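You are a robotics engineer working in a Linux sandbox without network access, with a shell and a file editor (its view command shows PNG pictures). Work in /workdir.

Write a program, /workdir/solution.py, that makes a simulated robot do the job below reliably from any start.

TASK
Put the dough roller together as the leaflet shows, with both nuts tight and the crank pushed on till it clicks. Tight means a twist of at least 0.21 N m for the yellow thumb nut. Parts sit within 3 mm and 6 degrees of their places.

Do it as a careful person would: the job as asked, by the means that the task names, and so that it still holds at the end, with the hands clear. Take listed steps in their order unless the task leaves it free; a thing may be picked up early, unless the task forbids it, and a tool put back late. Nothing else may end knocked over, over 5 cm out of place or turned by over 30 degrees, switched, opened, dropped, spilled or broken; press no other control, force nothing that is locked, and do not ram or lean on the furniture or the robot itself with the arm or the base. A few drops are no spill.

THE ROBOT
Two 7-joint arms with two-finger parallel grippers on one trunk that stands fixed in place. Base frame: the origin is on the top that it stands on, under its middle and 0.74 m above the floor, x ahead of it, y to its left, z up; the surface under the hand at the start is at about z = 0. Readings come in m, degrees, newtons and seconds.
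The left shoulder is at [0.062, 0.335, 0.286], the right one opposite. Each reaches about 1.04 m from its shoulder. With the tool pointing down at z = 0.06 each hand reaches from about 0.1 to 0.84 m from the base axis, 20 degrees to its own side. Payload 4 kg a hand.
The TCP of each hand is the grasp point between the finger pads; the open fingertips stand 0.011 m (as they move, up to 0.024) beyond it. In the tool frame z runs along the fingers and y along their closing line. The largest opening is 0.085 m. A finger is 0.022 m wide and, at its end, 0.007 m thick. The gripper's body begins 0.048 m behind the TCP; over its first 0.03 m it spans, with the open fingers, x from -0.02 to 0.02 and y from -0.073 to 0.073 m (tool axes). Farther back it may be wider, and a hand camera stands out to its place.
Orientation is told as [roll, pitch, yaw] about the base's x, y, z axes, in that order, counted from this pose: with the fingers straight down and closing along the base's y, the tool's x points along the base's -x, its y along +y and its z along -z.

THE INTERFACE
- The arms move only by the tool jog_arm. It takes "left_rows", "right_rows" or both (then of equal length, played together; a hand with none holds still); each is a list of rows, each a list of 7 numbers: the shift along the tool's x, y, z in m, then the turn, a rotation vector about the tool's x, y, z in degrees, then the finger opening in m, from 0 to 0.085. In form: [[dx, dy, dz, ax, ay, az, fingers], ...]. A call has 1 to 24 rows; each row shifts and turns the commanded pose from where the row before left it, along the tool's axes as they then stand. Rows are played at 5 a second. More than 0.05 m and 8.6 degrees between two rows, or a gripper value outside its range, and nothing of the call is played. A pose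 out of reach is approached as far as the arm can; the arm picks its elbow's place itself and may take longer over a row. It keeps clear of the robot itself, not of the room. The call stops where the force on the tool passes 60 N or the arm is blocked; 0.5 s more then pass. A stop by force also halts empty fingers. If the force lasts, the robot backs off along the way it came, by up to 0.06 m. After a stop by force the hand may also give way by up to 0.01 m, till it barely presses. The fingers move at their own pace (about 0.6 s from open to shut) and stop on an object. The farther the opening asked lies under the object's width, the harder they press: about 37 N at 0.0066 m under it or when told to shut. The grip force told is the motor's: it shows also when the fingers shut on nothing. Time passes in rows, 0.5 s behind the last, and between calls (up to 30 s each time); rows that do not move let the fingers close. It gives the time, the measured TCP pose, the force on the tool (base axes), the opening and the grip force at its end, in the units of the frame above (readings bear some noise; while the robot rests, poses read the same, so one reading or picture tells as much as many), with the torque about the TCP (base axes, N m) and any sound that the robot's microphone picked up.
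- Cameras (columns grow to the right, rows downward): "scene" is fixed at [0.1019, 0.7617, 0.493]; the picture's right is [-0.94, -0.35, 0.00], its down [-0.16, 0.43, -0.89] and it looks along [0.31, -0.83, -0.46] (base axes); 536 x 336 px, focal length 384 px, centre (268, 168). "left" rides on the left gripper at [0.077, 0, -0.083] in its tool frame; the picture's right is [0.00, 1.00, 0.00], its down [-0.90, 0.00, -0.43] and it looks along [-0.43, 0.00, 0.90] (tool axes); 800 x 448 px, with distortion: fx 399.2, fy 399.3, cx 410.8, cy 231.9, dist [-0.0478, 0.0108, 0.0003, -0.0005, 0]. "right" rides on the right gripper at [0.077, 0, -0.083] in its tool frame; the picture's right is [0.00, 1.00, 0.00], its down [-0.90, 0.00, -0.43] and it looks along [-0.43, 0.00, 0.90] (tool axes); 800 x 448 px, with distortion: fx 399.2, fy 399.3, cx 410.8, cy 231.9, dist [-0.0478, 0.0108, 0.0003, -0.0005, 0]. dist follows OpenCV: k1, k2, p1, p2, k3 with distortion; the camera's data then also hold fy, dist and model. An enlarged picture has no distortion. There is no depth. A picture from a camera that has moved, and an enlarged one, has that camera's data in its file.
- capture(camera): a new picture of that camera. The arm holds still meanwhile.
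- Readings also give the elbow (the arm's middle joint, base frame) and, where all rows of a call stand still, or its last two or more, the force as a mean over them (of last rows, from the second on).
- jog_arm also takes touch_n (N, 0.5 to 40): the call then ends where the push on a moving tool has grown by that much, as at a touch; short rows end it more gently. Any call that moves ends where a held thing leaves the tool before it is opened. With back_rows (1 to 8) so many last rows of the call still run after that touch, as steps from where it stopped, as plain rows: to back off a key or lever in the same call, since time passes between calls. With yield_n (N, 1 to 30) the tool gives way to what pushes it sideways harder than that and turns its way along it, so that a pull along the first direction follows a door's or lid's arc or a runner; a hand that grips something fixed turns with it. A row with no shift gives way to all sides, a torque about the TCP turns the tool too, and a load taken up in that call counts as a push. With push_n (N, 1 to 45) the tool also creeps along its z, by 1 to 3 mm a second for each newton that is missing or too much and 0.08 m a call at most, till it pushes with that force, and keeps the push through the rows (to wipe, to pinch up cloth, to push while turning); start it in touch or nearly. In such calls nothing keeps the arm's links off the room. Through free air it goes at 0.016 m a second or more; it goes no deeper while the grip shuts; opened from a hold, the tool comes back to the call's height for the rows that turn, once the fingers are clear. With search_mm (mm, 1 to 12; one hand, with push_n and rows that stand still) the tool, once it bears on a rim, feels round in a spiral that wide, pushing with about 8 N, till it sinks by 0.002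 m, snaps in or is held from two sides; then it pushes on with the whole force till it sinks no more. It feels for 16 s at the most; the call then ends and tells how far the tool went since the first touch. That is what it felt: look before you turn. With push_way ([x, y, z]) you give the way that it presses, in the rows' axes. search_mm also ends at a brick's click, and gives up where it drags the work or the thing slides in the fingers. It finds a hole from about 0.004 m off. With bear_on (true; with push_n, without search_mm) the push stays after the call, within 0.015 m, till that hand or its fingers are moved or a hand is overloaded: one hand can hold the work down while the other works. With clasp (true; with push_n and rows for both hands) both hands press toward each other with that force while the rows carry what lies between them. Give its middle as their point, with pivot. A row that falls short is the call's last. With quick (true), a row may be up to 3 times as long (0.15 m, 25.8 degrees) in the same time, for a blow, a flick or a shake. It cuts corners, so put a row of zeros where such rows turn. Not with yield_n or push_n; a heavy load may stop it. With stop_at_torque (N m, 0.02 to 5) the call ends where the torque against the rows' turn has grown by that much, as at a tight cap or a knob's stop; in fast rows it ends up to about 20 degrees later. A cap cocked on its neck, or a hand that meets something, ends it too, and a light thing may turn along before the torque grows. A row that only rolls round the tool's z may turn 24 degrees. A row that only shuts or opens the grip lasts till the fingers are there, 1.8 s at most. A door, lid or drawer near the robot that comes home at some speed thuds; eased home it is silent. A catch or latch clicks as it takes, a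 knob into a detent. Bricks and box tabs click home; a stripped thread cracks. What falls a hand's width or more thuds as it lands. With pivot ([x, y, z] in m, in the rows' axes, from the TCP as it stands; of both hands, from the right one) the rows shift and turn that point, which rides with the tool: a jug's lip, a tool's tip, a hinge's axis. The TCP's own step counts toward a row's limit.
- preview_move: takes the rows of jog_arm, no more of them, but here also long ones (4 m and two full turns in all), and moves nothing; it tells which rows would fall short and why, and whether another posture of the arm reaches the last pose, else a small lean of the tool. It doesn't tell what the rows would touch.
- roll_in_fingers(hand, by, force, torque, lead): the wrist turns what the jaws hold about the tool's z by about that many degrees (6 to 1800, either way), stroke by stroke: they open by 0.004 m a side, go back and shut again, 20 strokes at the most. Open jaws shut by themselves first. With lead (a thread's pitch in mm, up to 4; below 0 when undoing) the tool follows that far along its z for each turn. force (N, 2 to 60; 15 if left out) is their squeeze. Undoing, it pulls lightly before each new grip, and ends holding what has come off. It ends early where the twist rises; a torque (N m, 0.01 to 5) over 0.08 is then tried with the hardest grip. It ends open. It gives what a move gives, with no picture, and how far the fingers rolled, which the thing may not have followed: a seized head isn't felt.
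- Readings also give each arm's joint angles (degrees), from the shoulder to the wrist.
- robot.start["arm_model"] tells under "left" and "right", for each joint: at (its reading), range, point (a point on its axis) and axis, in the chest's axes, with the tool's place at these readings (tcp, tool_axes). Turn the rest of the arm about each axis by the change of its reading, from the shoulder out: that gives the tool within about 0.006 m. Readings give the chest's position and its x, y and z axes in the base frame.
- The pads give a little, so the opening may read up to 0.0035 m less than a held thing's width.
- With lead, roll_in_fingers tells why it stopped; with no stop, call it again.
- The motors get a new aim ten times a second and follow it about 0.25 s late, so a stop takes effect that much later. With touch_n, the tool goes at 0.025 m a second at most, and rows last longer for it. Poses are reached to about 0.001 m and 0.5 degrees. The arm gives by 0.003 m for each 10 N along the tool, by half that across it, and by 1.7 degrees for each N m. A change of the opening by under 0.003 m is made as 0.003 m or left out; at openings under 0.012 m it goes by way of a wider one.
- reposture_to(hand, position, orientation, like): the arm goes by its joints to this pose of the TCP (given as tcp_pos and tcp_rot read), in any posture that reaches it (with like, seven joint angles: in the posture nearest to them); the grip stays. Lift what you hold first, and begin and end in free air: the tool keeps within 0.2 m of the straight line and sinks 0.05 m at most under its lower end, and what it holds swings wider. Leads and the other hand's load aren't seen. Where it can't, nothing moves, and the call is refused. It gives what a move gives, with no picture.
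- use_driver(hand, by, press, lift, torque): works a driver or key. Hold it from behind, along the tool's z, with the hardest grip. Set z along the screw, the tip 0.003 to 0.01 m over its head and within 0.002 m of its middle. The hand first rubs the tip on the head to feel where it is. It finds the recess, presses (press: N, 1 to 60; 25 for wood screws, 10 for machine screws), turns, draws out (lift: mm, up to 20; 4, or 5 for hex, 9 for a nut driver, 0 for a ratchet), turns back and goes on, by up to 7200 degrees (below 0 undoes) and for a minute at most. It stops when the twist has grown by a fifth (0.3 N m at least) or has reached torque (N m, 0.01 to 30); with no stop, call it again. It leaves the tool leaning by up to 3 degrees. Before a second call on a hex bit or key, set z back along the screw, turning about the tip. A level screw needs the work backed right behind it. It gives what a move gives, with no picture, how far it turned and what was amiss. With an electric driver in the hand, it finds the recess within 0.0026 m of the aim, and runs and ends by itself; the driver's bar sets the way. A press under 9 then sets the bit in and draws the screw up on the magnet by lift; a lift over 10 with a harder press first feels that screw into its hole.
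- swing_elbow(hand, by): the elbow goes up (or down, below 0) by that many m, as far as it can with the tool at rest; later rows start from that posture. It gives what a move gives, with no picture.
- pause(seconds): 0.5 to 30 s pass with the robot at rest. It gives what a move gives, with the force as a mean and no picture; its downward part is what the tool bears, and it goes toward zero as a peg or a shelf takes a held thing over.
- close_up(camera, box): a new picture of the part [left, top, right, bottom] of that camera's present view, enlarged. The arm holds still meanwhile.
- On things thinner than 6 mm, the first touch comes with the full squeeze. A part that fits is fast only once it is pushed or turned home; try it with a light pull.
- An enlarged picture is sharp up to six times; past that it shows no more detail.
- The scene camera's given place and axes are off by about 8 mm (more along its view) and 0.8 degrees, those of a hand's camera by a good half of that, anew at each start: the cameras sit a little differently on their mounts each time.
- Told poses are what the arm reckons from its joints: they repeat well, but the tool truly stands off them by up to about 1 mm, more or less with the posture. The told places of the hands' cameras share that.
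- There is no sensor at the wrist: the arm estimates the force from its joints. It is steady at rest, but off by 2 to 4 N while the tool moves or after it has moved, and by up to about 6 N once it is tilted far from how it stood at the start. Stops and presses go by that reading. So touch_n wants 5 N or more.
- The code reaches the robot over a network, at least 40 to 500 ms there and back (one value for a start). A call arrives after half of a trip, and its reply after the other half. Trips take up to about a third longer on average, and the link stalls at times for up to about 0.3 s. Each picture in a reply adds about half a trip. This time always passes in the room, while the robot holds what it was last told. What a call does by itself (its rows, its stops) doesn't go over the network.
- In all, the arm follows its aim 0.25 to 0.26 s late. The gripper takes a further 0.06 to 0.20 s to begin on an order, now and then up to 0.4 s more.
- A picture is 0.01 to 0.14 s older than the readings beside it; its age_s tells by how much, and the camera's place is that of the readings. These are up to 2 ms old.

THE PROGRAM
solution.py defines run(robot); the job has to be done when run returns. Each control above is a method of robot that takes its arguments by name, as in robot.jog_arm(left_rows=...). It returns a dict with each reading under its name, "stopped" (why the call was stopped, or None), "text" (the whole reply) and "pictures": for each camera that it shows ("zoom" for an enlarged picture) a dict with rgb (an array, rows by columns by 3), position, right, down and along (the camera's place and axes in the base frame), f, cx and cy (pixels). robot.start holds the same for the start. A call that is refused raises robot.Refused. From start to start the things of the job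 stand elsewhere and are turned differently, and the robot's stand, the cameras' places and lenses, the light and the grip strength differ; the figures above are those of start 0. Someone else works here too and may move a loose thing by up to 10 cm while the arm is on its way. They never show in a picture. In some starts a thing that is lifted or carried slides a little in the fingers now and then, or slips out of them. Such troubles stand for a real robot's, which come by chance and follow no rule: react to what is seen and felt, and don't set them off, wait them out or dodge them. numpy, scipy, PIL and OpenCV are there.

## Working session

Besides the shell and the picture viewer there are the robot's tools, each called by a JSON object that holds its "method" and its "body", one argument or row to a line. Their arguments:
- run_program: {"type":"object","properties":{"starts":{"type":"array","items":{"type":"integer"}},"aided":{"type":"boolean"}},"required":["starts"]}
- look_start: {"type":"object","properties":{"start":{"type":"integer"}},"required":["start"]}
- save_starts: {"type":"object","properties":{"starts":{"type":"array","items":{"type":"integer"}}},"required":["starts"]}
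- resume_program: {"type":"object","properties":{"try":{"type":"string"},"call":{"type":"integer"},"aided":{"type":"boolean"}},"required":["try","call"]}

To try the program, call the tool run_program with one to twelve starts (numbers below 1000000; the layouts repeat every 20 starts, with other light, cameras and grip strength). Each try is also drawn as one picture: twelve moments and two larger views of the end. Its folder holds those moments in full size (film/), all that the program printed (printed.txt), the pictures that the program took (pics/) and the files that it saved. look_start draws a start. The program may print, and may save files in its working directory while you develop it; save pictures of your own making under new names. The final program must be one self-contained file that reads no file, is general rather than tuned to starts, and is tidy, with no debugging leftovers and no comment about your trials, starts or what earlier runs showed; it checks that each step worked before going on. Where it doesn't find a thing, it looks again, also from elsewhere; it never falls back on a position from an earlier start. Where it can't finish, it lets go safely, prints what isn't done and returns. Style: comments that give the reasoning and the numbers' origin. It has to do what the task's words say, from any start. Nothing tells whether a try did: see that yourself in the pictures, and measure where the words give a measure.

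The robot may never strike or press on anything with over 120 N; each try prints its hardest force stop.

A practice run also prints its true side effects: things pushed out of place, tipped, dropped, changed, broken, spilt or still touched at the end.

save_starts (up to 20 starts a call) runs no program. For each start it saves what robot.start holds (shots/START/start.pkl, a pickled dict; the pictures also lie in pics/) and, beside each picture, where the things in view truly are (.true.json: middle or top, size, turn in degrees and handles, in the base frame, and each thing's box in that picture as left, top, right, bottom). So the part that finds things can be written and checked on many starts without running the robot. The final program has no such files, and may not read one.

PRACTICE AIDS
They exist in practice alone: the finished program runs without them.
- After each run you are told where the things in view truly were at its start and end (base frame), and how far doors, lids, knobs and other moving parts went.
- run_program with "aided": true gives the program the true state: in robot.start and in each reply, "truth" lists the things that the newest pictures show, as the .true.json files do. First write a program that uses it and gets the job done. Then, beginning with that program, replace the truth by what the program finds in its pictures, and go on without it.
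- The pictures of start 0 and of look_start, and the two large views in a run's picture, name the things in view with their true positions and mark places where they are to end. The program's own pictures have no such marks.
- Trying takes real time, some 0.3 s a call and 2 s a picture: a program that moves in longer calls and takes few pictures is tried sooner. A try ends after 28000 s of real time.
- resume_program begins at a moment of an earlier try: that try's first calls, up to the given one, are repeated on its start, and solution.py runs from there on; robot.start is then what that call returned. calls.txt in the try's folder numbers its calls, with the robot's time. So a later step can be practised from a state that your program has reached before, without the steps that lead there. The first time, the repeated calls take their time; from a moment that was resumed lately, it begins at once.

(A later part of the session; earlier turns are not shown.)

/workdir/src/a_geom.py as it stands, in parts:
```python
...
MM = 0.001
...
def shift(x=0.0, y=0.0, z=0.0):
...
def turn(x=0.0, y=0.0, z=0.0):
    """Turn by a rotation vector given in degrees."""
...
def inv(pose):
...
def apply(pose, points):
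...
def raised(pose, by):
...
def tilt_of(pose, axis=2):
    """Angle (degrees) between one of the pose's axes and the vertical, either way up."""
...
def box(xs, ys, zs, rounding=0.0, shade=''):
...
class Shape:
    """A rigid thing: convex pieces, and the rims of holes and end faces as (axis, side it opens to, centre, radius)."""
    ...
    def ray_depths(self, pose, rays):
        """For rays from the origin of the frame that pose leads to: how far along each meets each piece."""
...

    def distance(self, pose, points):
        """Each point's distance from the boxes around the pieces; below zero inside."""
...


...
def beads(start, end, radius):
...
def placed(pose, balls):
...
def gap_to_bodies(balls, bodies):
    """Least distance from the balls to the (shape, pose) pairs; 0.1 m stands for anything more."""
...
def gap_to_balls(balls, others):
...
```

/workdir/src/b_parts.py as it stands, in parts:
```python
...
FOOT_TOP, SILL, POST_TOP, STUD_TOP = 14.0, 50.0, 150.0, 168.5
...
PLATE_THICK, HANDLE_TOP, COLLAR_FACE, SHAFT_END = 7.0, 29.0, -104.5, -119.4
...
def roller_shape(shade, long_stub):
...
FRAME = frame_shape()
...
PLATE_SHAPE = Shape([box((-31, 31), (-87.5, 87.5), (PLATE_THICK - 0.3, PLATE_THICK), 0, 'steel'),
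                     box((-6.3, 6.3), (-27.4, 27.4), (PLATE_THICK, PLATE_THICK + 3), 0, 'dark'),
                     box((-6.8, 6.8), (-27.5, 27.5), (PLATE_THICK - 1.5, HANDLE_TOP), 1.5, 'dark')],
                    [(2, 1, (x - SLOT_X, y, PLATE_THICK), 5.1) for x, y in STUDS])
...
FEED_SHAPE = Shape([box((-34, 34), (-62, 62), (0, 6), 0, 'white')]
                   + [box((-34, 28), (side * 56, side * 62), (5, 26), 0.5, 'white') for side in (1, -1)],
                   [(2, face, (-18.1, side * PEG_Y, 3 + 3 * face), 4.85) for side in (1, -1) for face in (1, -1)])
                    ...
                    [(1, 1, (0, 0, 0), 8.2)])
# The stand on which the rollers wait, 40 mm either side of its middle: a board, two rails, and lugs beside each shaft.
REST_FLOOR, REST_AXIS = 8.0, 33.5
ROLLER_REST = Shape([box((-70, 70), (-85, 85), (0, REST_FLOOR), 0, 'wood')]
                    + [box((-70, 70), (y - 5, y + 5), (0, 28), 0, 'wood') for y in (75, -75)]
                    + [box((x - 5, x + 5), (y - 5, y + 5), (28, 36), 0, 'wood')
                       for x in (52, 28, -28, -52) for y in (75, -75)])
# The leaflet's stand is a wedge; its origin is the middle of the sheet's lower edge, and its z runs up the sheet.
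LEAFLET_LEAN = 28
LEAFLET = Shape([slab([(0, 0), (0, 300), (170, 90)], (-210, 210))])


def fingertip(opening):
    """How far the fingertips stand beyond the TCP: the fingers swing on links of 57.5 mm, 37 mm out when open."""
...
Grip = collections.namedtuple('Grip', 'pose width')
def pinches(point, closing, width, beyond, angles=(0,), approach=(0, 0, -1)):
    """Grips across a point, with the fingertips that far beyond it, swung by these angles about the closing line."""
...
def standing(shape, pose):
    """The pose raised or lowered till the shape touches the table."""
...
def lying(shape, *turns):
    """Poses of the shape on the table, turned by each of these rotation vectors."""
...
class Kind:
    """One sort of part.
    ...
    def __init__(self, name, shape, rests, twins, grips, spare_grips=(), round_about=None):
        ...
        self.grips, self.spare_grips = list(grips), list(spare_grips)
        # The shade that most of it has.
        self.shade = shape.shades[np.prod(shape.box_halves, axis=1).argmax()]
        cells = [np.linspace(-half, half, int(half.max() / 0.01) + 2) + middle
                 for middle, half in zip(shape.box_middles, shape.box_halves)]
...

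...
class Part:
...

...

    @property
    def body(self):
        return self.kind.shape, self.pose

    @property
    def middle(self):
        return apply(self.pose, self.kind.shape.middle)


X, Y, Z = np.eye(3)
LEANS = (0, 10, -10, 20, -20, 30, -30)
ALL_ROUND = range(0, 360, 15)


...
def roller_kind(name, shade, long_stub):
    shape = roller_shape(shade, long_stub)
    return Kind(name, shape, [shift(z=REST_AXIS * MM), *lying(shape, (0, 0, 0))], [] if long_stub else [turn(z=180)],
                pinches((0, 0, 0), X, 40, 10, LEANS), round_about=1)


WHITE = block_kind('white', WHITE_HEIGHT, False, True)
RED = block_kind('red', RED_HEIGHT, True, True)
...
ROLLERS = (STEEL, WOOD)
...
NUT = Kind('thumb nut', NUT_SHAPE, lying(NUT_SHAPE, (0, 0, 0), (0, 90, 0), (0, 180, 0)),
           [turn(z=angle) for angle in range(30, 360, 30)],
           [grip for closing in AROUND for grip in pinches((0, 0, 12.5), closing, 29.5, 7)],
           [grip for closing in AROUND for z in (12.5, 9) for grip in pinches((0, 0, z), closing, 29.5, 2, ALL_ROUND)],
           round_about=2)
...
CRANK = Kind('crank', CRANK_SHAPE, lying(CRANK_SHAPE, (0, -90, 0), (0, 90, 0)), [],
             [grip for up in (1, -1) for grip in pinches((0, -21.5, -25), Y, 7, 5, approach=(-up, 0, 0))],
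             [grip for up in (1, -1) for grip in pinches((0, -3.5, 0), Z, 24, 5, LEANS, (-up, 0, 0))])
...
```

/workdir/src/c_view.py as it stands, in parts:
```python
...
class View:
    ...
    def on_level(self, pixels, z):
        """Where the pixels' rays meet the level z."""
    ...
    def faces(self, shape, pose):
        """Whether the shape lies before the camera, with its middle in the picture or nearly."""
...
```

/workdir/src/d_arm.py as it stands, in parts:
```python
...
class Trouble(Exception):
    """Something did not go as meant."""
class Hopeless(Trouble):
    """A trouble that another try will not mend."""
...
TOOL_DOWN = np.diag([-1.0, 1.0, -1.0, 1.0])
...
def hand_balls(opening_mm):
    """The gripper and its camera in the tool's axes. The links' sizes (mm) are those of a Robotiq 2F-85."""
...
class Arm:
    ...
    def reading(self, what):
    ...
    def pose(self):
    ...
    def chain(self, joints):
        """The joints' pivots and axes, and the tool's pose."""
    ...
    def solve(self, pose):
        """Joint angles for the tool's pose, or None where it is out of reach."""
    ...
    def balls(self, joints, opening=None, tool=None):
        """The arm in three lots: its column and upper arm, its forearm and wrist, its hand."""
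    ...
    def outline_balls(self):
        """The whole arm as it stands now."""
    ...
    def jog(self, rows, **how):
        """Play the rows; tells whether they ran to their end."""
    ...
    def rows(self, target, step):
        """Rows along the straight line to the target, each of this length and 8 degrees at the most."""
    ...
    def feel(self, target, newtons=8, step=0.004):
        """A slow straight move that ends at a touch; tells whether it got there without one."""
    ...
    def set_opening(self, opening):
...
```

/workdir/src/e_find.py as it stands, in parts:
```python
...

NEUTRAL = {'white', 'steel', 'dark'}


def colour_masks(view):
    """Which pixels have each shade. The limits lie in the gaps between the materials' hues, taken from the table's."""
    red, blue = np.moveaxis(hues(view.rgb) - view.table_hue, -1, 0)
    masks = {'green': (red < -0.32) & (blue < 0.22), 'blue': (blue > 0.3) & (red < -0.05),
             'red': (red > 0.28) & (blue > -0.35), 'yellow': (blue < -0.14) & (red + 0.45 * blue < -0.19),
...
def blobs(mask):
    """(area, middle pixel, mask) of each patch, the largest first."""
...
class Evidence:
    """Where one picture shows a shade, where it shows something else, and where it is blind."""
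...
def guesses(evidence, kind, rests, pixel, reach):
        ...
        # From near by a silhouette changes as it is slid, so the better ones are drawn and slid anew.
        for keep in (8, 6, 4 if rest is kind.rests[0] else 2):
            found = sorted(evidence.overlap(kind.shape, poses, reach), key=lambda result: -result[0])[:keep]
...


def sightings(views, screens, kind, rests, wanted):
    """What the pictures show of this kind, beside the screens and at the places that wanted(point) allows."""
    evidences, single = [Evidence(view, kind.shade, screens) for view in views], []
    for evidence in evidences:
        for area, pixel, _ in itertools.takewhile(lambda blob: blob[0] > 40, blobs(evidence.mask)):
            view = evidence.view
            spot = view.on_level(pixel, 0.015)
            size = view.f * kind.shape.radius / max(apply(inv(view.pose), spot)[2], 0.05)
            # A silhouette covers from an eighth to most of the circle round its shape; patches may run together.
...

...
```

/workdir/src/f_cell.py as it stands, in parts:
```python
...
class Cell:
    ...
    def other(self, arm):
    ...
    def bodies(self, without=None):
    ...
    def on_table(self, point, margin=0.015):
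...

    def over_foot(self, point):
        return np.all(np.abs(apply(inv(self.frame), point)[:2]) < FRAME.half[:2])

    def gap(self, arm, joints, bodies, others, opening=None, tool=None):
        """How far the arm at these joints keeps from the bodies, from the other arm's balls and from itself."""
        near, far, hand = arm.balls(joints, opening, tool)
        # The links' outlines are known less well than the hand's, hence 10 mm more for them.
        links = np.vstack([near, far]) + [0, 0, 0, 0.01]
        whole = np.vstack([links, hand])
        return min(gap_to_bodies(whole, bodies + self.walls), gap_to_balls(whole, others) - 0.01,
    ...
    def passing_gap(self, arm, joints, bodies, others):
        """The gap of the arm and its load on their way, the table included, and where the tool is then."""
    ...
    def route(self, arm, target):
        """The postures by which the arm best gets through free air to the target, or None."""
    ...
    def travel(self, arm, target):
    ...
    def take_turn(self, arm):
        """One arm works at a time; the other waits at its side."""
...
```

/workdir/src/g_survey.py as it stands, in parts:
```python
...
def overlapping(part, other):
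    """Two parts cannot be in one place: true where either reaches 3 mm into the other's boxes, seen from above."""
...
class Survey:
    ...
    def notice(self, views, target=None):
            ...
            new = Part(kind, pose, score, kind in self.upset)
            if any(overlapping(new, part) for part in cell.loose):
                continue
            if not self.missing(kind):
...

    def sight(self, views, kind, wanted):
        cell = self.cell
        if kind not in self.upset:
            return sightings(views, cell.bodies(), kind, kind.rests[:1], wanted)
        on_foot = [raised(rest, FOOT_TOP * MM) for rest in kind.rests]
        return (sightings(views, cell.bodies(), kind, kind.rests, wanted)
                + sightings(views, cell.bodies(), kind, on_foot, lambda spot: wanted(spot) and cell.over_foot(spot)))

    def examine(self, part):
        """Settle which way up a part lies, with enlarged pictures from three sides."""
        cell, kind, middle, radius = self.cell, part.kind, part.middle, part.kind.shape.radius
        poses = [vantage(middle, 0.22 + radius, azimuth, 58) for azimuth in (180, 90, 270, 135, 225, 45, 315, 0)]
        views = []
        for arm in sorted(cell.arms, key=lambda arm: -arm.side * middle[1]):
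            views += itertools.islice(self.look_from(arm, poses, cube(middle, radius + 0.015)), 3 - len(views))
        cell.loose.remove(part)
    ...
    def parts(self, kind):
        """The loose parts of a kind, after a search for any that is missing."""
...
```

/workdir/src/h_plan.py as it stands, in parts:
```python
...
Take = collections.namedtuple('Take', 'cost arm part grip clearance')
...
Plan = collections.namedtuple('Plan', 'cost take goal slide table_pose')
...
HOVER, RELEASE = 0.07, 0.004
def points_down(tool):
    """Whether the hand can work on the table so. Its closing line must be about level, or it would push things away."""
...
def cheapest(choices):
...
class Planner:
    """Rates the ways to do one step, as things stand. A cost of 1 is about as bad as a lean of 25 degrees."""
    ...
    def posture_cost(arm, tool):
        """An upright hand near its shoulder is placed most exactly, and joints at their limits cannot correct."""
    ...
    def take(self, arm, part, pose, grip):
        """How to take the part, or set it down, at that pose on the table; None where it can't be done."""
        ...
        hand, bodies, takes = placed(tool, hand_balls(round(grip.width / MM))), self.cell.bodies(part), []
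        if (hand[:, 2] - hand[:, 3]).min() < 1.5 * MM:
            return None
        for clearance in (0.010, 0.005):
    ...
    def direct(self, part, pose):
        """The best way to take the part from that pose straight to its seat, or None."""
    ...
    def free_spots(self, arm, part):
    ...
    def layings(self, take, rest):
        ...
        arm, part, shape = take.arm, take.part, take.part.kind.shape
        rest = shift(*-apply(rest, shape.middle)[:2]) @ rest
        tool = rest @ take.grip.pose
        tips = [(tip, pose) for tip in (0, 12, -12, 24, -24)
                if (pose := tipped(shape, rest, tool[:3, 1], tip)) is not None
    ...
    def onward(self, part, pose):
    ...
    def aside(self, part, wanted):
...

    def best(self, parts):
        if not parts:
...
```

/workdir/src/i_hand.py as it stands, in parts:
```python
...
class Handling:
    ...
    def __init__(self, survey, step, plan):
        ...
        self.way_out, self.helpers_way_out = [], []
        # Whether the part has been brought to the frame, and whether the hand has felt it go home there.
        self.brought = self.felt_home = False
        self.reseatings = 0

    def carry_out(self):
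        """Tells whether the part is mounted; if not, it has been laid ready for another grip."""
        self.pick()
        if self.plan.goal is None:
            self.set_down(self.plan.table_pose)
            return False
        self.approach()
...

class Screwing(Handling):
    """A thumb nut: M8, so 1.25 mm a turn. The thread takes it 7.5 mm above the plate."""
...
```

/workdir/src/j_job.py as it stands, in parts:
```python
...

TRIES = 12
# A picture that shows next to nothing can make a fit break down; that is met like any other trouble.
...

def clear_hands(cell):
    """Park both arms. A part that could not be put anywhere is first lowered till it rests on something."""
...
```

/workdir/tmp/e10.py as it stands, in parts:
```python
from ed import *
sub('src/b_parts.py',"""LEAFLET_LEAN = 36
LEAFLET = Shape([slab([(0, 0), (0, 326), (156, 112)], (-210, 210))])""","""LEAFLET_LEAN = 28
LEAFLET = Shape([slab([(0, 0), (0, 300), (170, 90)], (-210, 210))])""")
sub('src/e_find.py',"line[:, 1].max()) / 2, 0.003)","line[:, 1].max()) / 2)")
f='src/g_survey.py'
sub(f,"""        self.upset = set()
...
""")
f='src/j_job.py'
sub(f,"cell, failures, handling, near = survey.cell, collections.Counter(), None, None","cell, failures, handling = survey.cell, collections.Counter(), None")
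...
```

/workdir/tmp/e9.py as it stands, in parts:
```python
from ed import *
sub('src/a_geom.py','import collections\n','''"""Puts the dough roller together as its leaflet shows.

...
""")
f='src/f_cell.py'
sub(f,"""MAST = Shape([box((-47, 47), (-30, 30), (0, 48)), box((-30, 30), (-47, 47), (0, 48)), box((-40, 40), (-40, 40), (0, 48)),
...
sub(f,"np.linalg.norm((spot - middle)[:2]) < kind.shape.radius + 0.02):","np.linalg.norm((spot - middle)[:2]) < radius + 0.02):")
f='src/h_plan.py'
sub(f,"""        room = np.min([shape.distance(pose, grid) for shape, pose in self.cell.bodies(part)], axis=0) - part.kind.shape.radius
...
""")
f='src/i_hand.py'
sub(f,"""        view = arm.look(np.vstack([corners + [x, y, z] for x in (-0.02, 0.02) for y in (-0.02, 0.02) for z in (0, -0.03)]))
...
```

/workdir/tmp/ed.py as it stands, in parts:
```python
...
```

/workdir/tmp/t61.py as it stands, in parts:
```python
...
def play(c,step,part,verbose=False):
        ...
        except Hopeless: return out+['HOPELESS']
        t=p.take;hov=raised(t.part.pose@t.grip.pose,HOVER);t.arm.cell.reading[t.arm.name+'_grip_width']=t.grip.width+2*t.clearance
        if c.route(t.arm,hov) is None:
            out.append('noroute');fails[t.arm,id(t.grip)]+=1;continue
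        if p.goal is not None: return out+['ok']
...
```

```bash
cd /workdir && for d in 020_start100 023_start110 025_start115 026_start121 026_start122; do echo == $d; grep -B3 -h "rep .*held thing left" runs/$d/log.txt | grep -E "^  #" | grep -v close_up | grep -v capture | sed -E 's/ F \[.*//' | cut -c1-110; grep -m1 -o "frame \[.*" runs/$d/log.txt; done; grep -n "calls\b" -m0 /dev/null; for d in runs/027_start218 runs/030_start30[019] runs/034_start40[03]; do echo $d; grep -B3 -A1 -i "left the tool\|stopped" $d/calls.txt | head -5; done
```

```text
== 020_start100
  #160 t368 rep r   [ 419.1 -230.7  132.4] [ -0.2   0.1 167.9]
frame [313.96 -40.11] 0.0
== 023_start110
  #62 t138 jog l 7  [452.5 165.2 115.5] [-0.2 -0.3 49.3]
  #65 t141 rep l   [466.2 235.2 170.7] [-0.6 -0.4 72.1]
frame [313.97 159.58] -0.0
== 025_start115
  #68 t153 jog l 7  [ 128.7 -107.8  115.9] [  0.2 -10.2  83.2]
  #71 t158 rep l   [234.7  85.7 320.7] [  0.2   0.1 131.8]
  #234 t447 jog l 7  [  61.3 -155.1  131.9] [  0.2  -9.9 -49.5]
  #237 t452 rep l   [156.  -85.8 213. ] [-2.9 -6.9 -2.8]
  #491 t1124 rep l   [255.  117.8 277.3] [   1.9  -10.8 -157.2]
  #492 t1126 rep l   [229.4 310.7 420.3] [   0.     0.  -125.3]
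  #493 t1129 rep l   [370.2 396.1 275.9] [  3.4 -12.3 -83.9]
  #494 t1131 rep l   [335.6 582.7 102.3] [ -0.2 -15.8 -29.9]
frame [265.34 109.46] 0.0
== 026_start121
  #457 t1288 rep l   [165.7 -64.  154. ] [  0.   -0.2 138.7]
  #458 t1290 rep l   [186.1 -71.1 170.7] [  0.1  -0.1 150.6]
frame [ 315.45 -139.81] -0.1
== 026_start122
  #257 t597 jog l 7  [452.3 -63.7 118.5] [ 0.1  0.2 33.6]
  #260 t601 rep l   [452.9 -63.6 154. ] [-0.1  0.2 33.6]
frame [315.31  60.17] 0.0
runs/027_start218
runs/030_start300
runs/030_start301
runs/030_start309
runs/034_start400
runs/034_start403
```

```bash
cd /workdir && grep -h -A12 "STEP 2 steel" runs/026_start120/log.txt | head -0; grep -h -A22 "STEP 2 steel" runs/026_start120/log.txt | grep "^  #" | sed -E 's/ J \[.*//' | cut -c1-150 | head -14; cat > tmp/t62.py <<'E'
from t61 import *
for seed in (49,103,50,53,122):
    d,i,c,step,part=case(seed,'table');pl=Planner(c,step,collections.Counter());kind=part.kind
    print(seed,kind.name,(part.middle*1000).round(),'shoulders',[(a.shoulder*1000).round() for a in c.arms],'table',c.table.ravel())
    for arm in c.arms:
        ts=[t for g in kind.grips+kind.spare_grips if (t:=pl.take(arm,part,part.pose,g))]
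        nsol=sum(arm.solve(part.pose@g.pose) is not None for g in kind.grips+kind.spare_grips if points_down(part.pose@g.pose))
        print('  ',arm.name,'solvable',nsol,'takes',len(ts))
        for t in sorted(ts,key=lambda t:t.cost)[:4]:
            T=raised(part.pose@t.grip.pose,HOVER);c.reading[arm.name+'_grip_width']=t.grip.width+2*t.clearance
            print('      cost',round(t.cost,1),'tilt',round(tilt_of(T)),'J',arm.solve(T).round(),'gap',round(c.passing_gap(arm,arm.solve(T),c.bodies(),c.other(arm).outline_balls())[0]*1000,1),'route',c.route(arm,T) is not None)
E
python3 tmp/t62.py
```

```text
  #119 t278 jog l 2  [ 291.6 -187.5  177. ] [ -0.2 -24.6  60.2] F [0.4 3.2 2.1] M [-0.6   0.24  0.11] w 59.9 0.0 J  
  #120 t281 rep l   [371.8   6.1 320. ] [-0.1  0.  83.7] F [0.  1.2 0.2] M [-0.33 -0.22  0.07] w 59.9 0.0
  #121 t284 rep l   [398.9 223.8 115.8] [  0.1   0.  104.8] F [ 0.1 -0.1 -0.3] M [0.   0.   0.12] w 59.9 0.0
  #123 capture {'camera': 'left'}
  #124 t289 jog l 1  [399.7 225.4  91.5] [ -0.2   0.1 103. ] F [-0.9  1.8  1.9] M [-0.35 -0.15  0.09] w 59.9 0.1 J  
  #125 t292 jog l 10 {'touch_n': 10} [399.6 223.2  46.3] [  0.   0. 103.] F [1.7 1.5 1.1] M [-0.25  0.31  0.12] w 59.9 0.0 J  
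  #127 capture {'camera': 'left'}
  #128 t297 jog l 2  [399.9 223.5  46.4] [ -0.1   0.1 103. ] F [1.3 1.7 4.6] M [-0.06  0.31  0.3 ] w 39.2 31.2 J  
  #129 t299 jog l 7  [400.2 225.  126.1] [  0.   0. 103.] F [ 0.1  2.6 -3.3] M [-0.35 -0.05 -0.11] w 39.2 31.5 J  
  #131 close_up {'camera': 'left', 'box': [0, 0, 800, 448]}
  #132 t304 rep l   [400.6 223.6 226.8] [ -0.1   0.1 103. ] F [ 0.5  3.3 -4.7] M [-0.54  0.07 -0.03] w 39.2 30.6
  #133 t307 rep l   [332.7 -41.4 214.7] [-0.1  0.  90.1] F [-0.3  2.3 -4.2] M [-0.27  0.05  0.12] w 39.2 30.6
  #135 close_up {'camera': 'left', 'box': [0, 0, 800, 448]}
  #136 t311 jog l 1  [335.3 -40.9 215.4] [ 0.   0.  90.1] F [ 1.3  2.1 -3.1] M [-0.44  0.09  0.25] w 39.2 30.5 J  
49 red block [ 77. 402.  12.] shoulders [array([ 60., 330., 286.]), array([  60., -330.,  286.])] table [-0.08  -0.49   0.715  0.8  ]
   left solvable 4 takes 2
      cost 5.2 tilt 45 J [-91.  36.   0. 133.  -4.  57.  -1.] gap -11.2 route False
      cost 6.3 tilt 45 J [-91.  36.   0. 133.  -4.  55.  -1.] gap -11.2 route False
   right solvable 8 takes 0
103 red block [ 36. 260.  21.] shoulders [array([ 60., 330., 286.]), array([  60., -330.,  286.])] table [-0.08  -0.785  0.72   0.505]
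   left solvable 10 takes 1
      cost 8.1 tilt 45 J [135.  33.   0. 133.   7.  58.   2.] gap -7.5 route False
   right solvable 47 takes 0
50 thumb nut [ 164. -176.    9.] shoulders [array([ 60., 330., 286.]), array([  60., -330.,  286.])] table [-0.08  -0.64   0.715  0.645]
   left solvable 120 takes 54
      cost 0.5 tilt 0 J [ 78.  40.   0.  89.   0.  51. -41.] gap 51.7 route True
      cost 0.5 tilt 0 J [ 78.  40.   0.  89.   0.  51. -41.] gap 51.9 route True
      cost 0.5 tilt 0 J [ 78.  40.   0.  89.   0.  51. -11.] gap 38.2 route True
      cost 0.5 tilt 0 J [ 78.  40.   0.  89.   0.  51. -11.] gap 37.2 route True
   right solvable 48 takes 11
      cost 1.6 tilt 30 J [ 69.  30.  -0. 125.   9.  55.   7.] gap 59.3 route True
      cost 1.6 tilt 30 J [ 54.  31.  -0. 123.  -1.  56.  -1.] gap 32.2 route True
      cost 2.2 tilt 15 J [ 55.  19.  -0. 136.  -1.  40.  -1.] gap 60.1 route True
      cost 2.3 tilt 15 J [ 55.  20.  -0. 136.  -1.  39.  -1.] gap 58.8 route True
53 white block [  99. -224.   12.] shoulders [array([ 60., 330., 286.]), array([  60., -330.,  286.])] table [-0.08  -0.64   0.715  0.645]
   left solvable 22 takes 0
   right solvable 6 takes 0
122 thumb nut [  64. -285.    9.] shoulders [array([ 60., 330., 286.]), array([  60., -330.,  286.])] table [-0.08  -0.54   0.685  0.75 ]
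   left solvable 129 takes 0
   right solvable 29 takes 0
```

```bash
cd /workdir && cat > tmp/t62.py <<'E'
from t61 import *
d,i,c,step,part=case(49,'table');pl=Planner(c,step,collections.Counter());kind=part.kind;arm=c.arms[0]
t=cheapest(pl.take(arm,part,part.pose,g) for g in kind.grips+kind.spare_grips)
T=raised(part.pose@t.grip.pose,HOVER);J=arm.solve(T);print(T,arm.chain(J)[2]-T,t.clearance)
for tool in (T,arm.chain(J)[2]):
    near,far,hand=arm.balls(J,t.grip.width+2*t.clearance,tool)
    print(gap_to_bodies(hand,c.bodies()),gap_to_balls(hand,near),gap_to_bodies(far,c.bodies()+c.walls),gap_to_balls(np.vstack([near,far,hand]),c.arms[1].outline_balls()))
print(pl.gap(arm,T,t.grip.width+2*t.clearance,c.bodies()))
d,i,c,step,part=case(50,'table');pl=Planner(c,step,collections.Counter());kind=part.kind
takes=[t for arm,g in itertools.product(c.arms,kind.grips+kind.spare_grips) if (t:=pl.take(arm,part,part.pose,g))]
print([(p.kind.name,(p.middle*1000).round()) for p in c.loose],c.frame[:2,3])
for a in c.arms: print(a.name,np.array(pl.free_spots(a,part)).ravel())
seen=set()
for t in sorted(takes,key=lambda t:t.cost):
    key=(t.arm.name,round(tilt_of(part.pose@t.grip.pose)),round((kind.rests[1]@t.grip.pose)[2,2],1))
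    if key in seen or key[2]>-.2: continue
    seen.add(key);L=pl.layings(t,kind.rests[1]);print(key,round(t.cost,1),'level',round((kind.rests[1]@t.grip.pose)[2,1],2),len(L),[round(pl.onward(part,s),1) for _,_,s in sorted(L,key=lambda l:l[0])[:4]])
E
python3 tmp/t62.py
```

```text
[[-0.06   0.996  0.06   0.075]
 [ 0.705  0.085 -0.705  0.421]
 [-0.707  0.    -0.707  0.102]
 [ 0.     0.     0.     1.   ]] [[-0.    -0.     0.     0.001]
 [-0.     0.    -0.     0.   ]
 [-0.     0.     0.     0.   ]
 [ 0.     0.     0.     0.   ]] 0.01
0.05919974288239727 0.019946908871192187 0.1 0.52
0.058982216336427216 0.01968742092968301 0.1 0.52
-0.011217726961984371
[('thumb nut', array([ 164., -176.,    9.])), ('feed table', array([ 443., -165.,   13.])), ('crank', array([ 552., -247.,   12.]))] [0.316 0.009]
left [ 0.14 -0.04  0.12 -0.12  0.16 -0.18  0.24 -0.22  0.12 -0.24]
right [ 0.44 -0.34  0.42 -0.44  0.14  0.14  0.16  0.24  0.22  0.2 ]
('left', 30, np.float64(-0.2)) 2.0 level 0.87 0 []
```

```bash
cd /workdir/tmp && python3 - <<'E'
from ed import *
between('src/b_parts.py','# The stand on which the rollers wait','# The leaflet\'s stand','''# The stand on which the rollers wait, 40 mm either side of its middle: a board, two rails, and lugs beside each shaft.
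# Only the board's rims are modelled, or its wood would blot out the wooden roller that lies over it.
REST_FLOOR, REST_AXIS = 8.0, 33.5
ROLLER_REST = Shape([box((side * 60, side * 70), (-85, 85), (0, REST_FLOOR), 0, 'wood') for side in (1, -1)]
                    + [box((-70, 70), (y - 5, y + 5), (0, 28), 0, 'wood') for y in (75, -75)]
                    + [box((x - 5, x + 5), (y - 5, y + 5), (28, 36), 0, 'wood')
                       for x in (52, 28, -28, -52) for y in (75, -75)])
# The flat things on which a fallen part may stay, with the heights of their floors.
FLOORS = {FRAME: FOOT_TOP, ROLLER_REST: REST_FLOOR, PLATE_SHAPE: PLATE_THICK, FEED_SHAPE: 6.0}
''')
sub('src/b_parts.py','''        # The shade that most of it has.
        self.shade = shape.shades[np.prod(shape.box_halves, axis=1).argmax()]
''','''        # The shade and the middle of its largest piece.
        largest = np.prod(shape.box_halves, axis=1).argmax()
        self.shade, self.core = shape.shades[largest], shape.box_middles[largest]
''')
sub('src/b_parts.py','''    shape = roller_shape(shade, long_stub)
    return Kind(name, shape, [shift(z=REST_AXIS * MM), *lying(shape, (0, 0, 0))], [] if long_stub else [turn(z=180)],
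                pinches((0, 0, 0), X, 40, 10, LEANS), round_about=1)
''','''    shape = roller_shape(shade, long_stub)
    # One that has rolled against something may still be free near one end.
    spare = [grip for y in (40, -40) for grip in pinches((0, y, 0), X, 40, 8, (*LEANS, 45, -45))]
    return Kind(name, shape, [shift(z=REST_AXIS * MM), *lying(shape, (0, 0, 0))], [] if long_stub else [turn(z=180)],
                pinches((0, 0, 0), X, 40, 10, LEANS), spare, round_about=1)
''')
# cell
sub('src/f_cell.py','''    def over_foot(self, point):
        return np.all(np.abs(apply(inv(self.frame), point)[:2]) < FRAME.half[:2])

''','')
sub('src/f_cell.py','''        # The links' outlines are known less well than the hand's, hence 10 mm more for them.
        links = np.vstack([near, far]) + [0, 0, 0, 0.01]
''','''        # The links' outlines are known less well than the hand's, hence 10 mm more for them. The column's lower part
        # stands still, so a thing may lie against it.
        links = np.vstack([near[near[:, 2] > 0.2], far]) + [0, 0, 0, 0.01]
''')
# find
sub('src/e_find.py','''def sightings(views, screens, kind, rests, wanted):
    """What the pictures show of this kind, beside the screens and at the places that wanted(point) allows."""
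    evidences, single = [Evidence(view, kind.shade, screens) for view in views], []
    for evidence in evidences:
        for area, pixel, _ in itertools.takewhile(lambda blob: blob[0] > 40, blobs(evidence.mask)):
            view = evidence.view
            spot = view.on_level(pixel, 0.015)
''','''def sightings(evidences, kind, rests, wanted, level=0.0):
    """What the pictures show of this kind, lying on that level, at the places that wanted(point) allows."""
    rests, single = [raised(rest, level) for rest in rests], []
    for evidence in evidences:
        for area, pixel, _ in itertools.takewhile(lambda blob: blob[0] > 40, blobs(evidence.mask)):
            view = evidence.view
            spot = view.on_level(pixel, level + 0.015)
''')
sub('src/e_find.py',"4 if rest is kind.rests[0] else 2","4 if rest is rests[0] else 2")
# survey
between('src/g_survey.py','    def sight(self','    def examine','''    def sight(self, views, kind, wanted):
        """Sightings on the table; of a kind that has been upset also any way up, and on the things that have floors."""
        bodies = self.cell.bodies()
        evidences = [Evidence(view, kind.shade, bodies) for view in views]
        if kind not in self.upset:
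            return sightings(evidences, kind, kind.rests[:1], wanted)
        found = sightings(evidences, kind, kind.rests, wanted)
        for shape, pose in bodies:
            if shape in FLOORS:
                found += sightings(evidences, kind, kind.rests[kind in ROLLERS:],
                                   lambda spot: wanted(spot) and shape.spans(pose, spot),
                                   pose[2, 3] + FLOORS[shape] * MM)
        return found

''')
sub('src/a_geom.py','''    def distance(self, pose, points):''','''    def spans(self, pose, point):
        """Whether the point lies within the shape's length and width."""
        return np.all(np.abs(apply(inv(pose), point) - self.middle)[:2] < self.half[:2])

    def distance(self, pose, points):''')
sub('src/g_survey.py','''            if any(overlapping(new, part) for part in cell.loose):
''','''            # A fallen part may lie on another; that is believed where their colours cannot be mistaken for each other.
            rivals = [part for part in cell.loose if kind not in self.upset or akin(kind.shade, part.kind.shade)]
            if any(overlapping(new, part) for part in rivals):
''')
sub('src/e_find.py','''NEUTRAL = {'white', 'steel', 'dark'}
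''','''NEUTRAL = {'white', 'steel', 'dark'}


def akin(*shades):
    """Whether light and shadow can make these shades look alike."""
    return len(set(shades)) == 1 or set(shades) <= NEUTRAL or set(shades) == {'yellow', 'wood'}
''')
# planner
sub('src/h_plan.py','''        if (hand[:, 2] - hand[:, 3]).min() < 1.5 * MM:
''','''        if (hand[:, 2] - hand[:, 3]).min() < apply(pose, part.kind.shape.corners)[:, 2].min() + 1.5 * MM:
''')
sub('src/h_plan.py','''        rest = shift(*-apply(rest, shape.middle)[:2]) @ rest
        tool = rest @ take.grip.pose
''','''        # Of the rest's look-alikes, the one in which the hand points down most.
        rest = min((rest @ twin for twin in part.kind.twins), key=lambda alike: (alike @ take.grip.pose)[2, 2])
        rest = shift(*-apply(rest, shape.middle)[:2]) @ rest
        tool = rest @ take.grip.pose
''')
between('src/h_plan.py','    def best(self, parts)',None,'''    def ways_out(self, part):
        """(room at its end, shift) of the straight ways along which the part can slide, the roomiest first."""
        bodies = self.cell.bodies(part) + self.cell.walls
        columns = np.vstack([beads(arm.shoulder * [1, 1, 0], arm.shoulder, 0.05) for arm in self.cell.arms])

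        def room(way):
            balls = placed(shift(*way) @ part.pose, part.kind.balls)
            return min(gap_to_bodies(balls, bodies), gap_to_balls(balls, columns))

        # Lifted by 5 mm, it is clear of what it lies on; it may graze what it touches now.
        lift, ways = 0.005 * Z, []
        least = min(room(lift), 0.003) - 0.002
        for bearing in range(0, 360, 15):
            along = turn(z=bearing)[:3, 0]
            # Crosswise, a roller would only roll from under the fingers.
            if part.kind not in ROLLERS or abs(along @ part.pose[:3, 1]) > 0.9:
                steps = [along * length for length in np.arange(0.01, 0.101, 0.01)]
                free = itertools.takewhile(lambda way: room(way + lift) > least, steps)
                ends = [(min(room(way), 0.06) - 0.1 * way @ along, way) for way in list(free)[2:]
                        if self.cell.on_table(part.middle + way, 0.06)]
                ways += sorted(ends, key=lambda end: -end[0])[:1]
        return sorted(ways, key=lambda way: -way[0])

    def drag(self, part):
        """The best way to draw the part into the open under the shut fingertips; the plan's grip has no width."""
        above = apply(part.pose, part.kind.core) + 0.1 * Z
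        top = above - Z * part.kind.shape.ray_depths(shift(*-above) @ part.pose, -Z[None]).min()
        bodies, ways, plans = self.cell.bodies(part), self.ways_out(part), []
        for arm, bearing, lean in itertools.product(self.cell.arms, range(0, 360, 30), (0, 20, -20, 40, -40, 60, -60)):
            # A leaning fingertip touches with its edge, 10 mm from its middle.
            tool = shift(*top) @ turn(z=bearing) @ turn(y=lean) @ TOOL_DOWN
            tool = tool @ shift(x=np.sign(tool[2, 0]) * 0.01 if lean else 0, z=-fingertip(0))

            def clear(way):
                return all(self.gap(arm, shift(*way * share) @ tool @ shift(z=-back), 0.0, bodies) > 0.003
                           for share, back in ((0, 0), (0, 0.03), (0, HOVER), (0.3, 0), (0.6, 0), (1, 0), (1, HOVER)))

            if clear(np.zeros(3)) and (found := next((each for each in ways if clear(each[1])), None)):
                cost = self.posture_cost(arm, tool) + (0.06 - found[0]) / 0.015 + 3 * self.failures[arm, 'drag']
                take = Take(cost, arm, part, Grip(inv(part.pose) @ tool, 0.0), 0.0)
                plans.append(Plan(3 + cost, take, None, 0.0, shift(*found[1]) @ part.pose))
        return cheapest(plans)

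    def best(self, parts, balked=False):
        """balked: whether the part has escaped the fingers time and again, so that it had better be shifted first."""
        if not parts:
            raise Hopeless(f'the {self.step.kind.name} is nowhere to be seen')
        plan = ((balked and cheapest(map(self.drag, parts)))
                or cheapest(self.direct(part, part.pose) for part in parts) or cheapest(map(self.handier, parts))
                or cheapest([*(self.aside(part, parts) for part in self.cell.loose), *map(self.drag, parts)]))
        if plan is None:
            raise Hopeless(f'no hand can take the {self.step.kind.name} as it lies')
        return plan
''')
E
cd .. && python3 - <<'E'
s=open('tmp/t61.py').read()
s=s.replace("""        t=p.take;hov=raised(t.part.pose@t.grip.pose,HOVER);""","""        t=p.take;hov=raised(t.part.pose@t.grip.pose,HOVER) if t.grip.width else t.part.pose@t.grip.pose@shift(z=-HOVER);""")
s=s.replace("""out.append('noroute');fails[t.arm,id(t.grip)]+=1;continue""","""out.append('noroute');fails[t.arm,id(t.grip) if t.grip.width else 'drag']+=1;continue
        if not t.grip.width:
            out.append(f'drag{np.linalg.norm((p.table_pose-part.pose)[:3,3])*100:.0f}@{tilt_of(hov):.0f}');T=p.table_pose
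            z=max([0]+[q[2,3]+FLOORS[s]*MM for s,q in c.bodies(part) if s in FLOORS and q[2,3]<.02 and s.spans(q,apply(T,part.kind.shape.middle))])
            part.pose=raised(standing(part.kind.shape,T),z);fails[t.arm,'drag']+=1;continue""")
open('tmp/t61.py','w').write(s)
E
(python3 tmp/t61.py table - 4 25 49 50 53 71 75 78 101 103 122 130 > tmp/o1.txt 2>&1; python3 tmp/t61.py stand - 4 7 11 12 14 21 29 >> tmp/o1.txt 2>&1) &  python3 tmp/t61.py foot 0 30 > tmp/o2.txt 2>&1; wait; cat tmp/o1.txt tmp/o2.txt
```

```text
table 4 124 12 crank rank 1 [371. -17.  12.] near frame 18 drag5@0 ok 3s
table 25 120 2 steel roller rank 1 [360. 132.  20.] near frame 4 self1 ok 2s
/workdir/src/h_plan.py:188: RuntimeWarning: invalid value encountered in multiply
  top = above - Z * part.kind.shape.ray_depths(shift(*-above) @ part.pose, -Z[None]).min()
/workdir/src/h_plan.py:192: RuntimeWarning: invalid value encountered in matmul
  tool = shift(*top) @ turn(z=bearing) @ turn(y=lean) @ TOOL_DOWN
table 49 110 4 red block rank 2 [ 77. 402.  12.] near blue block 97 self2 self0 ok 3s
table 50 125 10 thumb nut rank 2 [ 164. -176.    9.] near blue block 100 self1 self0 ok 14s
table 53 125 0 white block rank 2 [  99. -224.   12.] near blue block 100 HOPELESS 0s
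table 71 129 3 red block rank 1 [221. 284.  18.] near frame 15 HOPELESS 0s
table 75 123 2 steel roller rank 1 [305. 231.  20.] near frame 5 woode1 drag3@20 blue 0 drag8@40 ok 11s
table 78 124 5 wooden roller rank 1 [478. 309.  20.] near rest 5 self1 ok 5s
table 101 116 12 crank rank 1 [395. -31.  12.] near frame 20 drag4@0 ok 7s
table 103 121 4 red block rank 0 [ 36. 260.  21.] near blue block 100 self0 ok 3s
table 122 127 10 thumb nut rank 0 [  64. -285.    9.] near blue block 100 HOPELESS 0s
table 130 124 5 wooden roller rank 1 [476. 295.  20.] near rest 5 self1 ok 5s
stand 4 124 12 crank rank 1 [358. 418.  20.] near rest 1 drag3@20 ok 1s
stand 7 128 8 top plate rank 0 [377. 204.  25.] near rest 0 drag10@0 ok 2s
stand 11 113 1 white block rank 3 [393. 399.  21.] near steel roller 5 steel1 woode1 self1 self0 ok 22s
/workdir/src/h_plan.py:188: RuntimeWarning: invalid value encountered in multiply
  top = above - Z * part.kind.shape.ray_depths(shift(*-above) @ part.pose, -Z[None]).min()
/workdir/src/h_plan.py:192: RuntimeWarning: invalid value encountered in matmul
  tool = shift(*top) @ turn(z=bearing) @ turn(y=lean) @ TOOL_DOWN
stand 12 122 3 red block rank 2 [393. 258.  20.] near rest 0 woode1 HOPELESS 7s
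stand 14 113 10 thumb nut rank 1 [368. 326.  23.] near rest 7 drag6@0 self0 ok 6s
stand 21 116 10 thumb nut rank 1 [437. 336.  23.] near rest 0 drag5@0 self0 ok 7s
stand 29 128 0 white block rank 1 [340. 278.  26.] near steel roller 6 steel1 woode1 self0 ok 13s
foot 0 127 8 top plate rank 0 [319. 118.  31.] near frame 6 HOPELESS 0s
foot 1 119 6 blue block rank 3 [259. 139.  29.] near frame 0 self3 self1 self0 ok 12s
/workdir/src/h_plan.py:188: RuntimeWarning: invalid value encountered in multiply
  top = above - Z * part.kind.shape.ray_depths(shift(*-above) @ part.pose, -Z[None]).min()
/workdir/src/h_plan.py:192: RuntimeWarning: invalid value encountered in matmul
  tool = shift(*top) @ turn(z=bearing) @ turn(y=lean) @ TOOL_DOWN
foot 2 126 3 red block rank 2 [268.  82.  26.] near frame 0 HOPELESS 0s
foot 3 126 1 white block rank 0 [359. 173.  27.] near frame 0 ok 0s
foot 4 124 12 crank rank 1 [388.  38.  26.] near frame 0 drag8@20 ok 3s
foot 5 123 10 thumb nut rank 0 [266.  74.  23.] near frame 0 HOPELESS 1s
foot 6 119 6 blue block rank 1 [293.  39.  32.] near frame 0 HOPELESS 0s
foot 7 128 8 top plate rank 0 [389. -38.  31.] near frame -1 ok 0s
foot 8 124 4 red block rank 0 [287. 159.  35.] near frame 0 HOPELESS 1s
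foot 9 119 11 feed table rank 0 [312. -14.  27.] near frame 0 ok 1s
foot 10 125 12 crank rank 0 [262.  43.  26.] near frame 0 HOPELESS 0s
foot 11 113 1 white block rank 3 [333.  87.  27.] near frame 0 drag10@20 self1 self0 ok 12s
foot 12 122 3 red block rank 2 [269.   3.  26.] near frame -1 thumb0 HOPELESS 17s
foot 13 128 11 feed table rank 0 [388.  18.  27.] near frame 0 ok 1s
foot 14 113 10 thumb nut rank 1 [322. 157.  29.] near frame 0 HOPELESS 0s
foot 15 128 9 thumb nut rank 2 [348. -15.  23.] near frame 0 HOPELESS 1s
foot 16 121 7 blue block rank 1 [244. -75.  32.] near frame 0 self1 self0 ok 12s
foot 17 125 10 thumb nut rank 0 [324. -14.  23.] near frame 0 HOPELESS 1s
foot 18 127 5 wooden roller rank 0 [277. 107.  34.] near frame 0 HOPELESS 0s
foot 19 122 5 wooden roller rank 0 [379.  22.  34.] near frame 0 blue 0 feed 0 drag10@20 ok 19s
foot 20 127 3 red block rank 1 [209. 115.  32.] near frame 0 HOPELESS 0s
foot 21 116 10 thumb nut rank 1 [387.  96.  29.] near frame 0 self0 ok 4s
foot 22 125 4 red block rank 0 [389.  70.  35.] near frame 0 self0 ok 6s
foot 23 110 9 thumb nut rank 1 [260.  94.  29.] near frame 0 self0 ok 7s
foot 24 118 4 red block rank 2 [326.  60.  26.] near frame 0 HOPELESS 0s
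foot 25 120 2 steel roller rank 0 [284. -56.  34.] near frame 0 feed 0 drag3@0 self1 ok 9s
foot 26 127 6 blue block rank 2 [217. 112.  26.] near frame 0 HOPELESS 0s
foot 27 110 9 thumb nut rank 2 [382. 144.  23.] near frame 0 self1 self0 ok 5s
foot 28 123 11 feed table rank 0 [331. 117.  27.] near frame 0 ok 0s
foot 29 128 0 white block rank 2 [319. -30.  26.] near frame 0 HOPELESS 0s
```

```bash
cd /workdir/tmp && python3 - <<'E'
from ed import *
sub('src/b_parts.py','''        # The shade and the middle of its largest piece.
        largest = np.prod(shape.box_halves, axis=1).argmax()
        self.shade, self.core = shape.shades[largest], shape.box_middles[largest]
''','''        # The shade that most of it has.
        self.shade = shape.shades[np.prod(shape.box_halves, axis=1).argmax()]
''')
sub('src/b_parts.py','''    @property
    def middle(self):
        return apply(self.pose, self.kind.shape.middle)
''','''    @property
    def middle(self):
        return apply(self.pose, self.kind.shape.middle)

    @property
    def top(self):
        """The point of its upper side that lies over its midmost piece."""
        shape = self.kind.shape
        above = apply(self.pose, shape.box_middles[cdist(shape.box_middles, [shape.middle]).argmin()]) + 0.1 * Z
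        # A hair off the vertical, the ray runs along none of the faces.
        ray = np.array([1e-4, 2e-4, -1])
        return above + ray * shape.ray_depths(shift(*-above) @ self.pose, ray[None]).min()
''')
between('src/h_plan.py','''        above = apply(part.pose, part.kind.core)''','''            def clear(way):''','''        top, bodies, ways, plans = part.top, self.cell.bodies(part), self.ways_out(part), []
        slants = [(0, 0), *itertools.product((20, 35, 50, 65), range(0, 360, 90))]
        for arm, bearing, (lean, spin) in itertools.product(self.cell.arms, range(0, 360, 15), slants):
            tool = turn(z=bearing) @ turn(y=lean) @ turn(z=spin) @ TOOL_DOWN
            # Leaning fingertips touch with their lowest edge.
            balls = placed(tool, hand_balls(0))
            bottoms = balls[:, :3] - balls[:, 3:] * Z
            tool[:3, 3] = top - bottoms[bottoms[:, 2] < bottoms[:, 2].min() + 0.5 * MM].mean(0)

''')
E
cd .. && (python3 tmp/t61.py table - 53 71 75 > tmp/o1.txt 2>&1; python3 tmp/t61.py stand - 12 >> tmp/o1.txt 2>&1;  python3 tmp/t61.py foot - 0 2 5 6 8 10 12 >> tmp/o1.txt 2>&1) &  cd /workdir; python3 tmp/t61.py foot - 14 15 17 18 20 24 26 29 > tmp/o2.txt 2>&1; wait; cat tmp/o1.txt tmp/o2.txt
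```

```text
table 53 125 0 white block rank 2 [  99. -224.   12.] near blue block 100 drag3@20 self0 ok 6s
table 71 129 3 red block rank 1 [221. 284.  18.] near frame 15 drag4@0 self0 ok 5s
table 75 123 2 steel roller rank 1 [305. 231.  20.] near frame 5 woode1 drag7@20 ok 12s
stand 12 122 3 red block rank 2 [393. 258.  20.] near rest 0 woode1 drag10@0 self0 ok 23s
foot 0 127 8 top plate rank 0 [319. 118.  31.] near frame 6 drag3@35 drag3@20 ok 6s
foot 2 126 3 red block rank 2 [268.  82.  26.] near frame 0 drag10@20 self0 ok 7s
foot 5 123 10 thumb nut rank 0 [266.  74.  23.] near frame 0 HOPELESS 2s
foot 6 119 6 blue block rank 1 [293.  39.  32.] near frame 0 HOPELESS 1s
foot 8 124 4 red block rank 0 [287. 159.  35.] near frame 0 HOPELESS 1s
foot 10 125 12 crank rank 0 [262.  43.  26.] near frame 0 HOPELESS 1s
foot 12 122 3 red block rank 2 [269.   3.  26.] near frame -1 thumb0 drag8@50 self2 self0 ok 33s
foot 14 113 10 thumb nut rank 1 [322. 157.  29.] near frame 0 HOPELESS 1s
foot 15 128 9 thumb nut rank 2 [348. -15.  23.] near frame 0 HOPELESS 2s
foot 17 125 10 thumb nut rank 0 [324. -14.  23.] near frame 0 HOPELESS 2s
foot 18 127 5 wooden roller rank 0 [277. 107.  34.] near frame 0 HOPELESS 1s
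foot 20 127 3 red block rank 1 [209. 115.  32.] near frame 0 drag9@0 self0 ok 4s
foot 24 118 4 red block rank 2 [326.  60.  26.] near frame 0 HOPELESS 1s
foot 26 127 6 blue block rank 2 [217. 112.  26.] near frame 0 drag10@20 self2 self0 ok 15s
foot 29 128 0 white block rank 2 [319. -30.  26.] near frame 0 drag3@35 white0 drag10@20 self0 ok 29s
```

```bash
cd /workdir/tmp && python3 - <<'E'
from ed import *
sub('src/i_hand.py','''        # Whether the part has been brought to the frame, and whether the hand has felt it go home there.
        self.brought = self.felt_home = False
''','''        # Whether the part has left its place, whether it has been brought to the frame, and whether the hand has felt
        # it go home there.
        self.shifted = self.brought = self.felt_home = False
''')
sub('src/i_hand.py','''        self.pick()
        if self.plan.goal is None:
''','''        self.pick()
        self.shifted = True
        if self.plan.goal is None:
''')
sub('src/i_hand.py','''class Screwing(Handling):''','''class Dragging(Handling):
    """A fallen part that no grip fits, as it lies against something, is drawn out under the shut fingertips."""

    def carry_out(self):
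        arm, part = self.arm, self.part
        tool, way = part.pose @ self.grip.pose, (self.plan.table_pose - part.pose)[:3, 3]
        self.cell.take_turn(arm)
        arm.set_opening(0)
        self.cell.travel(arm, tool @ shift(z=-HOVER))
        # From here on it is unsure where and how it lies.
        part.doubtful = True
        if self.enter(tool @ shift(z=-0.01), 7):
            arm.feel(raised(tool, -0.008), 6, 0.003)
        # 8 N: twice what the force reading may be off by, and the pads hold better than the table.
        arm.jog(arm.rows(shift(*way) @ arm.pose, 0.004), push_n=8, push_way=(-Z @ arm.pose[:3, :3]).tolist())
        self.way_out = [shift(*way) @ tool @ shift(z=-HOVER)]
        part.pose = self.plan.table_pose
        self.survey.last_seen[self.kind] = part.middle
        self.withdraw()
        return False


class Screwing(Handling):''')
between('src/j_job.py','TRIES = 12','def clear_hands','''TRIES = 16
# A picture that shows next to nothing can make a fit break down; that is met like any other trouble.
TROUBLES = (Trouble, ValueError, cv2.error)


def mount(survey, step):
    """Do one step of the leaflet, starting afresh after each trouble."""
    cell, failures, handling, misses = survey.cell, collections.Counter(), None, 0
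    for _ in range(TRIES):
        try:
            if handling:
                # A part that has been lost is first looked for where the hand was.
                survey.last_seen[handling.kind] = handling.arm.pose[:3, 3]
                if handling.recover():
                    return
            handling = None
            plan = Planner(cell, step, failures).best(survey.parts(step.kind), balked=misses >= 3)
            manner = {NUT: Screwing, CRANK: Cranking}.get(step.kind, Handling) if plan.take.grip.width else Dragging
            handling = manner(survey, step, plan)
            if handling.carry_out():
                return
            failures[handling.kind] += 1
            handling, misses = None, 0
        except Hopeless:
            raise
        except TROUBLES as trouble:
            print(f'Trouble: {trouble}.')
            if handling:
                failures[handling.arm, id(handling.grip)] += 0.2 if isinstance(trouble, Moved) else 1
                misses = 0 if handling.shifted else misses + 1
    if not (handling and handling.recover()):
        raise Trouble(f'the {step.kind.name} could not be mounted')


''')
E
cd ..; grep -n "sightings(" tmp/*.py | head; ls tmp/tail_*; cat tmp/tail_g.py | head -50; cat tmp/ev
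```

```text
tmp/t32.py:9:        s=sightings([v],bodies,CRANK,CRANK.rests,lambda s:np.linalg.norm(s[:2]-[.474,-.145])<.06)
tmp/t40.py:12:    for s in sorted(sightings([v],screens,PLATE,PLATE.rests,c.on_table),key=lambda s:-s.score): print('  ',round(s.score,2),round(s.sharpness,2),s.pose[:3,3]*1000,round(heading(s.pose)))
tmp/t41.py:20:            f=sightings([v],screens,k,k.rests[:1],lambda p:np.linalg.norm((p-T[:3,3])[:2])<.09)
tmp/t46.py:17:    ss=sightings([v],bodies,WHITE,WHITE.rests,lambda p:True)
tmp/t8.py:24:        for s in sightings(VV,KINDS,on):
tmp/tail_a.py
tmp/tail_b.py
tmp/tail_c.py
tmp/tail_d.py
tmp/tail_f.py
tmp/tail_g.py
tmp/tail_h.py
tmp/tail_survey.py

def run(robot):
    cell=Cell(Spy(robot,STATE['n'],STATE['start']));restore(cell,STATE,robot.start);survey=Survey(cell)
    mid=apply(cell.frame@at(SLOT_X,0,UPPER_AXIS),[0,0,0]);k=0;views=[]
    for arm in cell.arms:
        end=apply(cell.frame@at(SLOT_X,arm.side*89,UPPER_AXIS-15),[0,0,0])
        for tag,poses,win in (('end',[vantage(end,0.2,-90*arm.side+s,e) for e in (20,28,35,42) for s in (0,15,-15)],cube(end,0.025)),
                          ('far',[vantage(mid,0.26,180+s,e) for e in (35,42,50) for s in (0,30*arm.side,50*arm.side)],cube(mid,0.07)),
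                          ('near',[vantage(mid,0.26,s,e) for e in (35,42,50) for s in (0,-30*arm.side,-50*arm.side)],cube(mid,0.07))):
            for v in itertools.islice(survey.look_from(arm,poses,win),1):
                cv2.imwrite(f'w_{arm.name}_{tag}.png',v.picture['rgb'][...,::-1])
                v.screens=[p.body for p in cell.mounted]
                fr,q=_fit([v],FRAME,cell.frame,spread(3,.7,.1,.7),8)
                v.screens=[(FRAME,fr)]+[p.body for p in cell.mounted if p.kind is not WOOD]
                for yaw in (0,3.5,-3.5):
                    p,q2=_fit([v],WOOD.shape,fr@at(SLOT_X,0,UPPER_AXIS)@turn(z=yaw),spread(1,1,1,2),2)
                    log('WOODFIT',arm.name,tag,'frame q',round(q,2),'from',yaw,'->',rotvec(inv(fr)@p),'q',round(q2,2))
                logtruth('wooden')
    clear_hands(cell)
#!/bin/bash
# events
grep -E '^(STEP|PLAN|PRINT|EXAMINE|DROP|GOT|REFUSED|Trace)|TRUTH' $1/log.txt | sed -E "s/array//g; s/ +/ /g; s/([0-9])\.[0-9]+([] ])/\1\2/g; s/Trouble: //; s/ is not between the fingers as meant/ lost/" | grep -v -e '^STEP' -e TRUTH -e ' lost' -e '^REFUSED' | uniq -c | sed -E 's/^ +1 //; s/^ +//; s/ slide [0-9]+//' | cut -c1-${2:-120}
```

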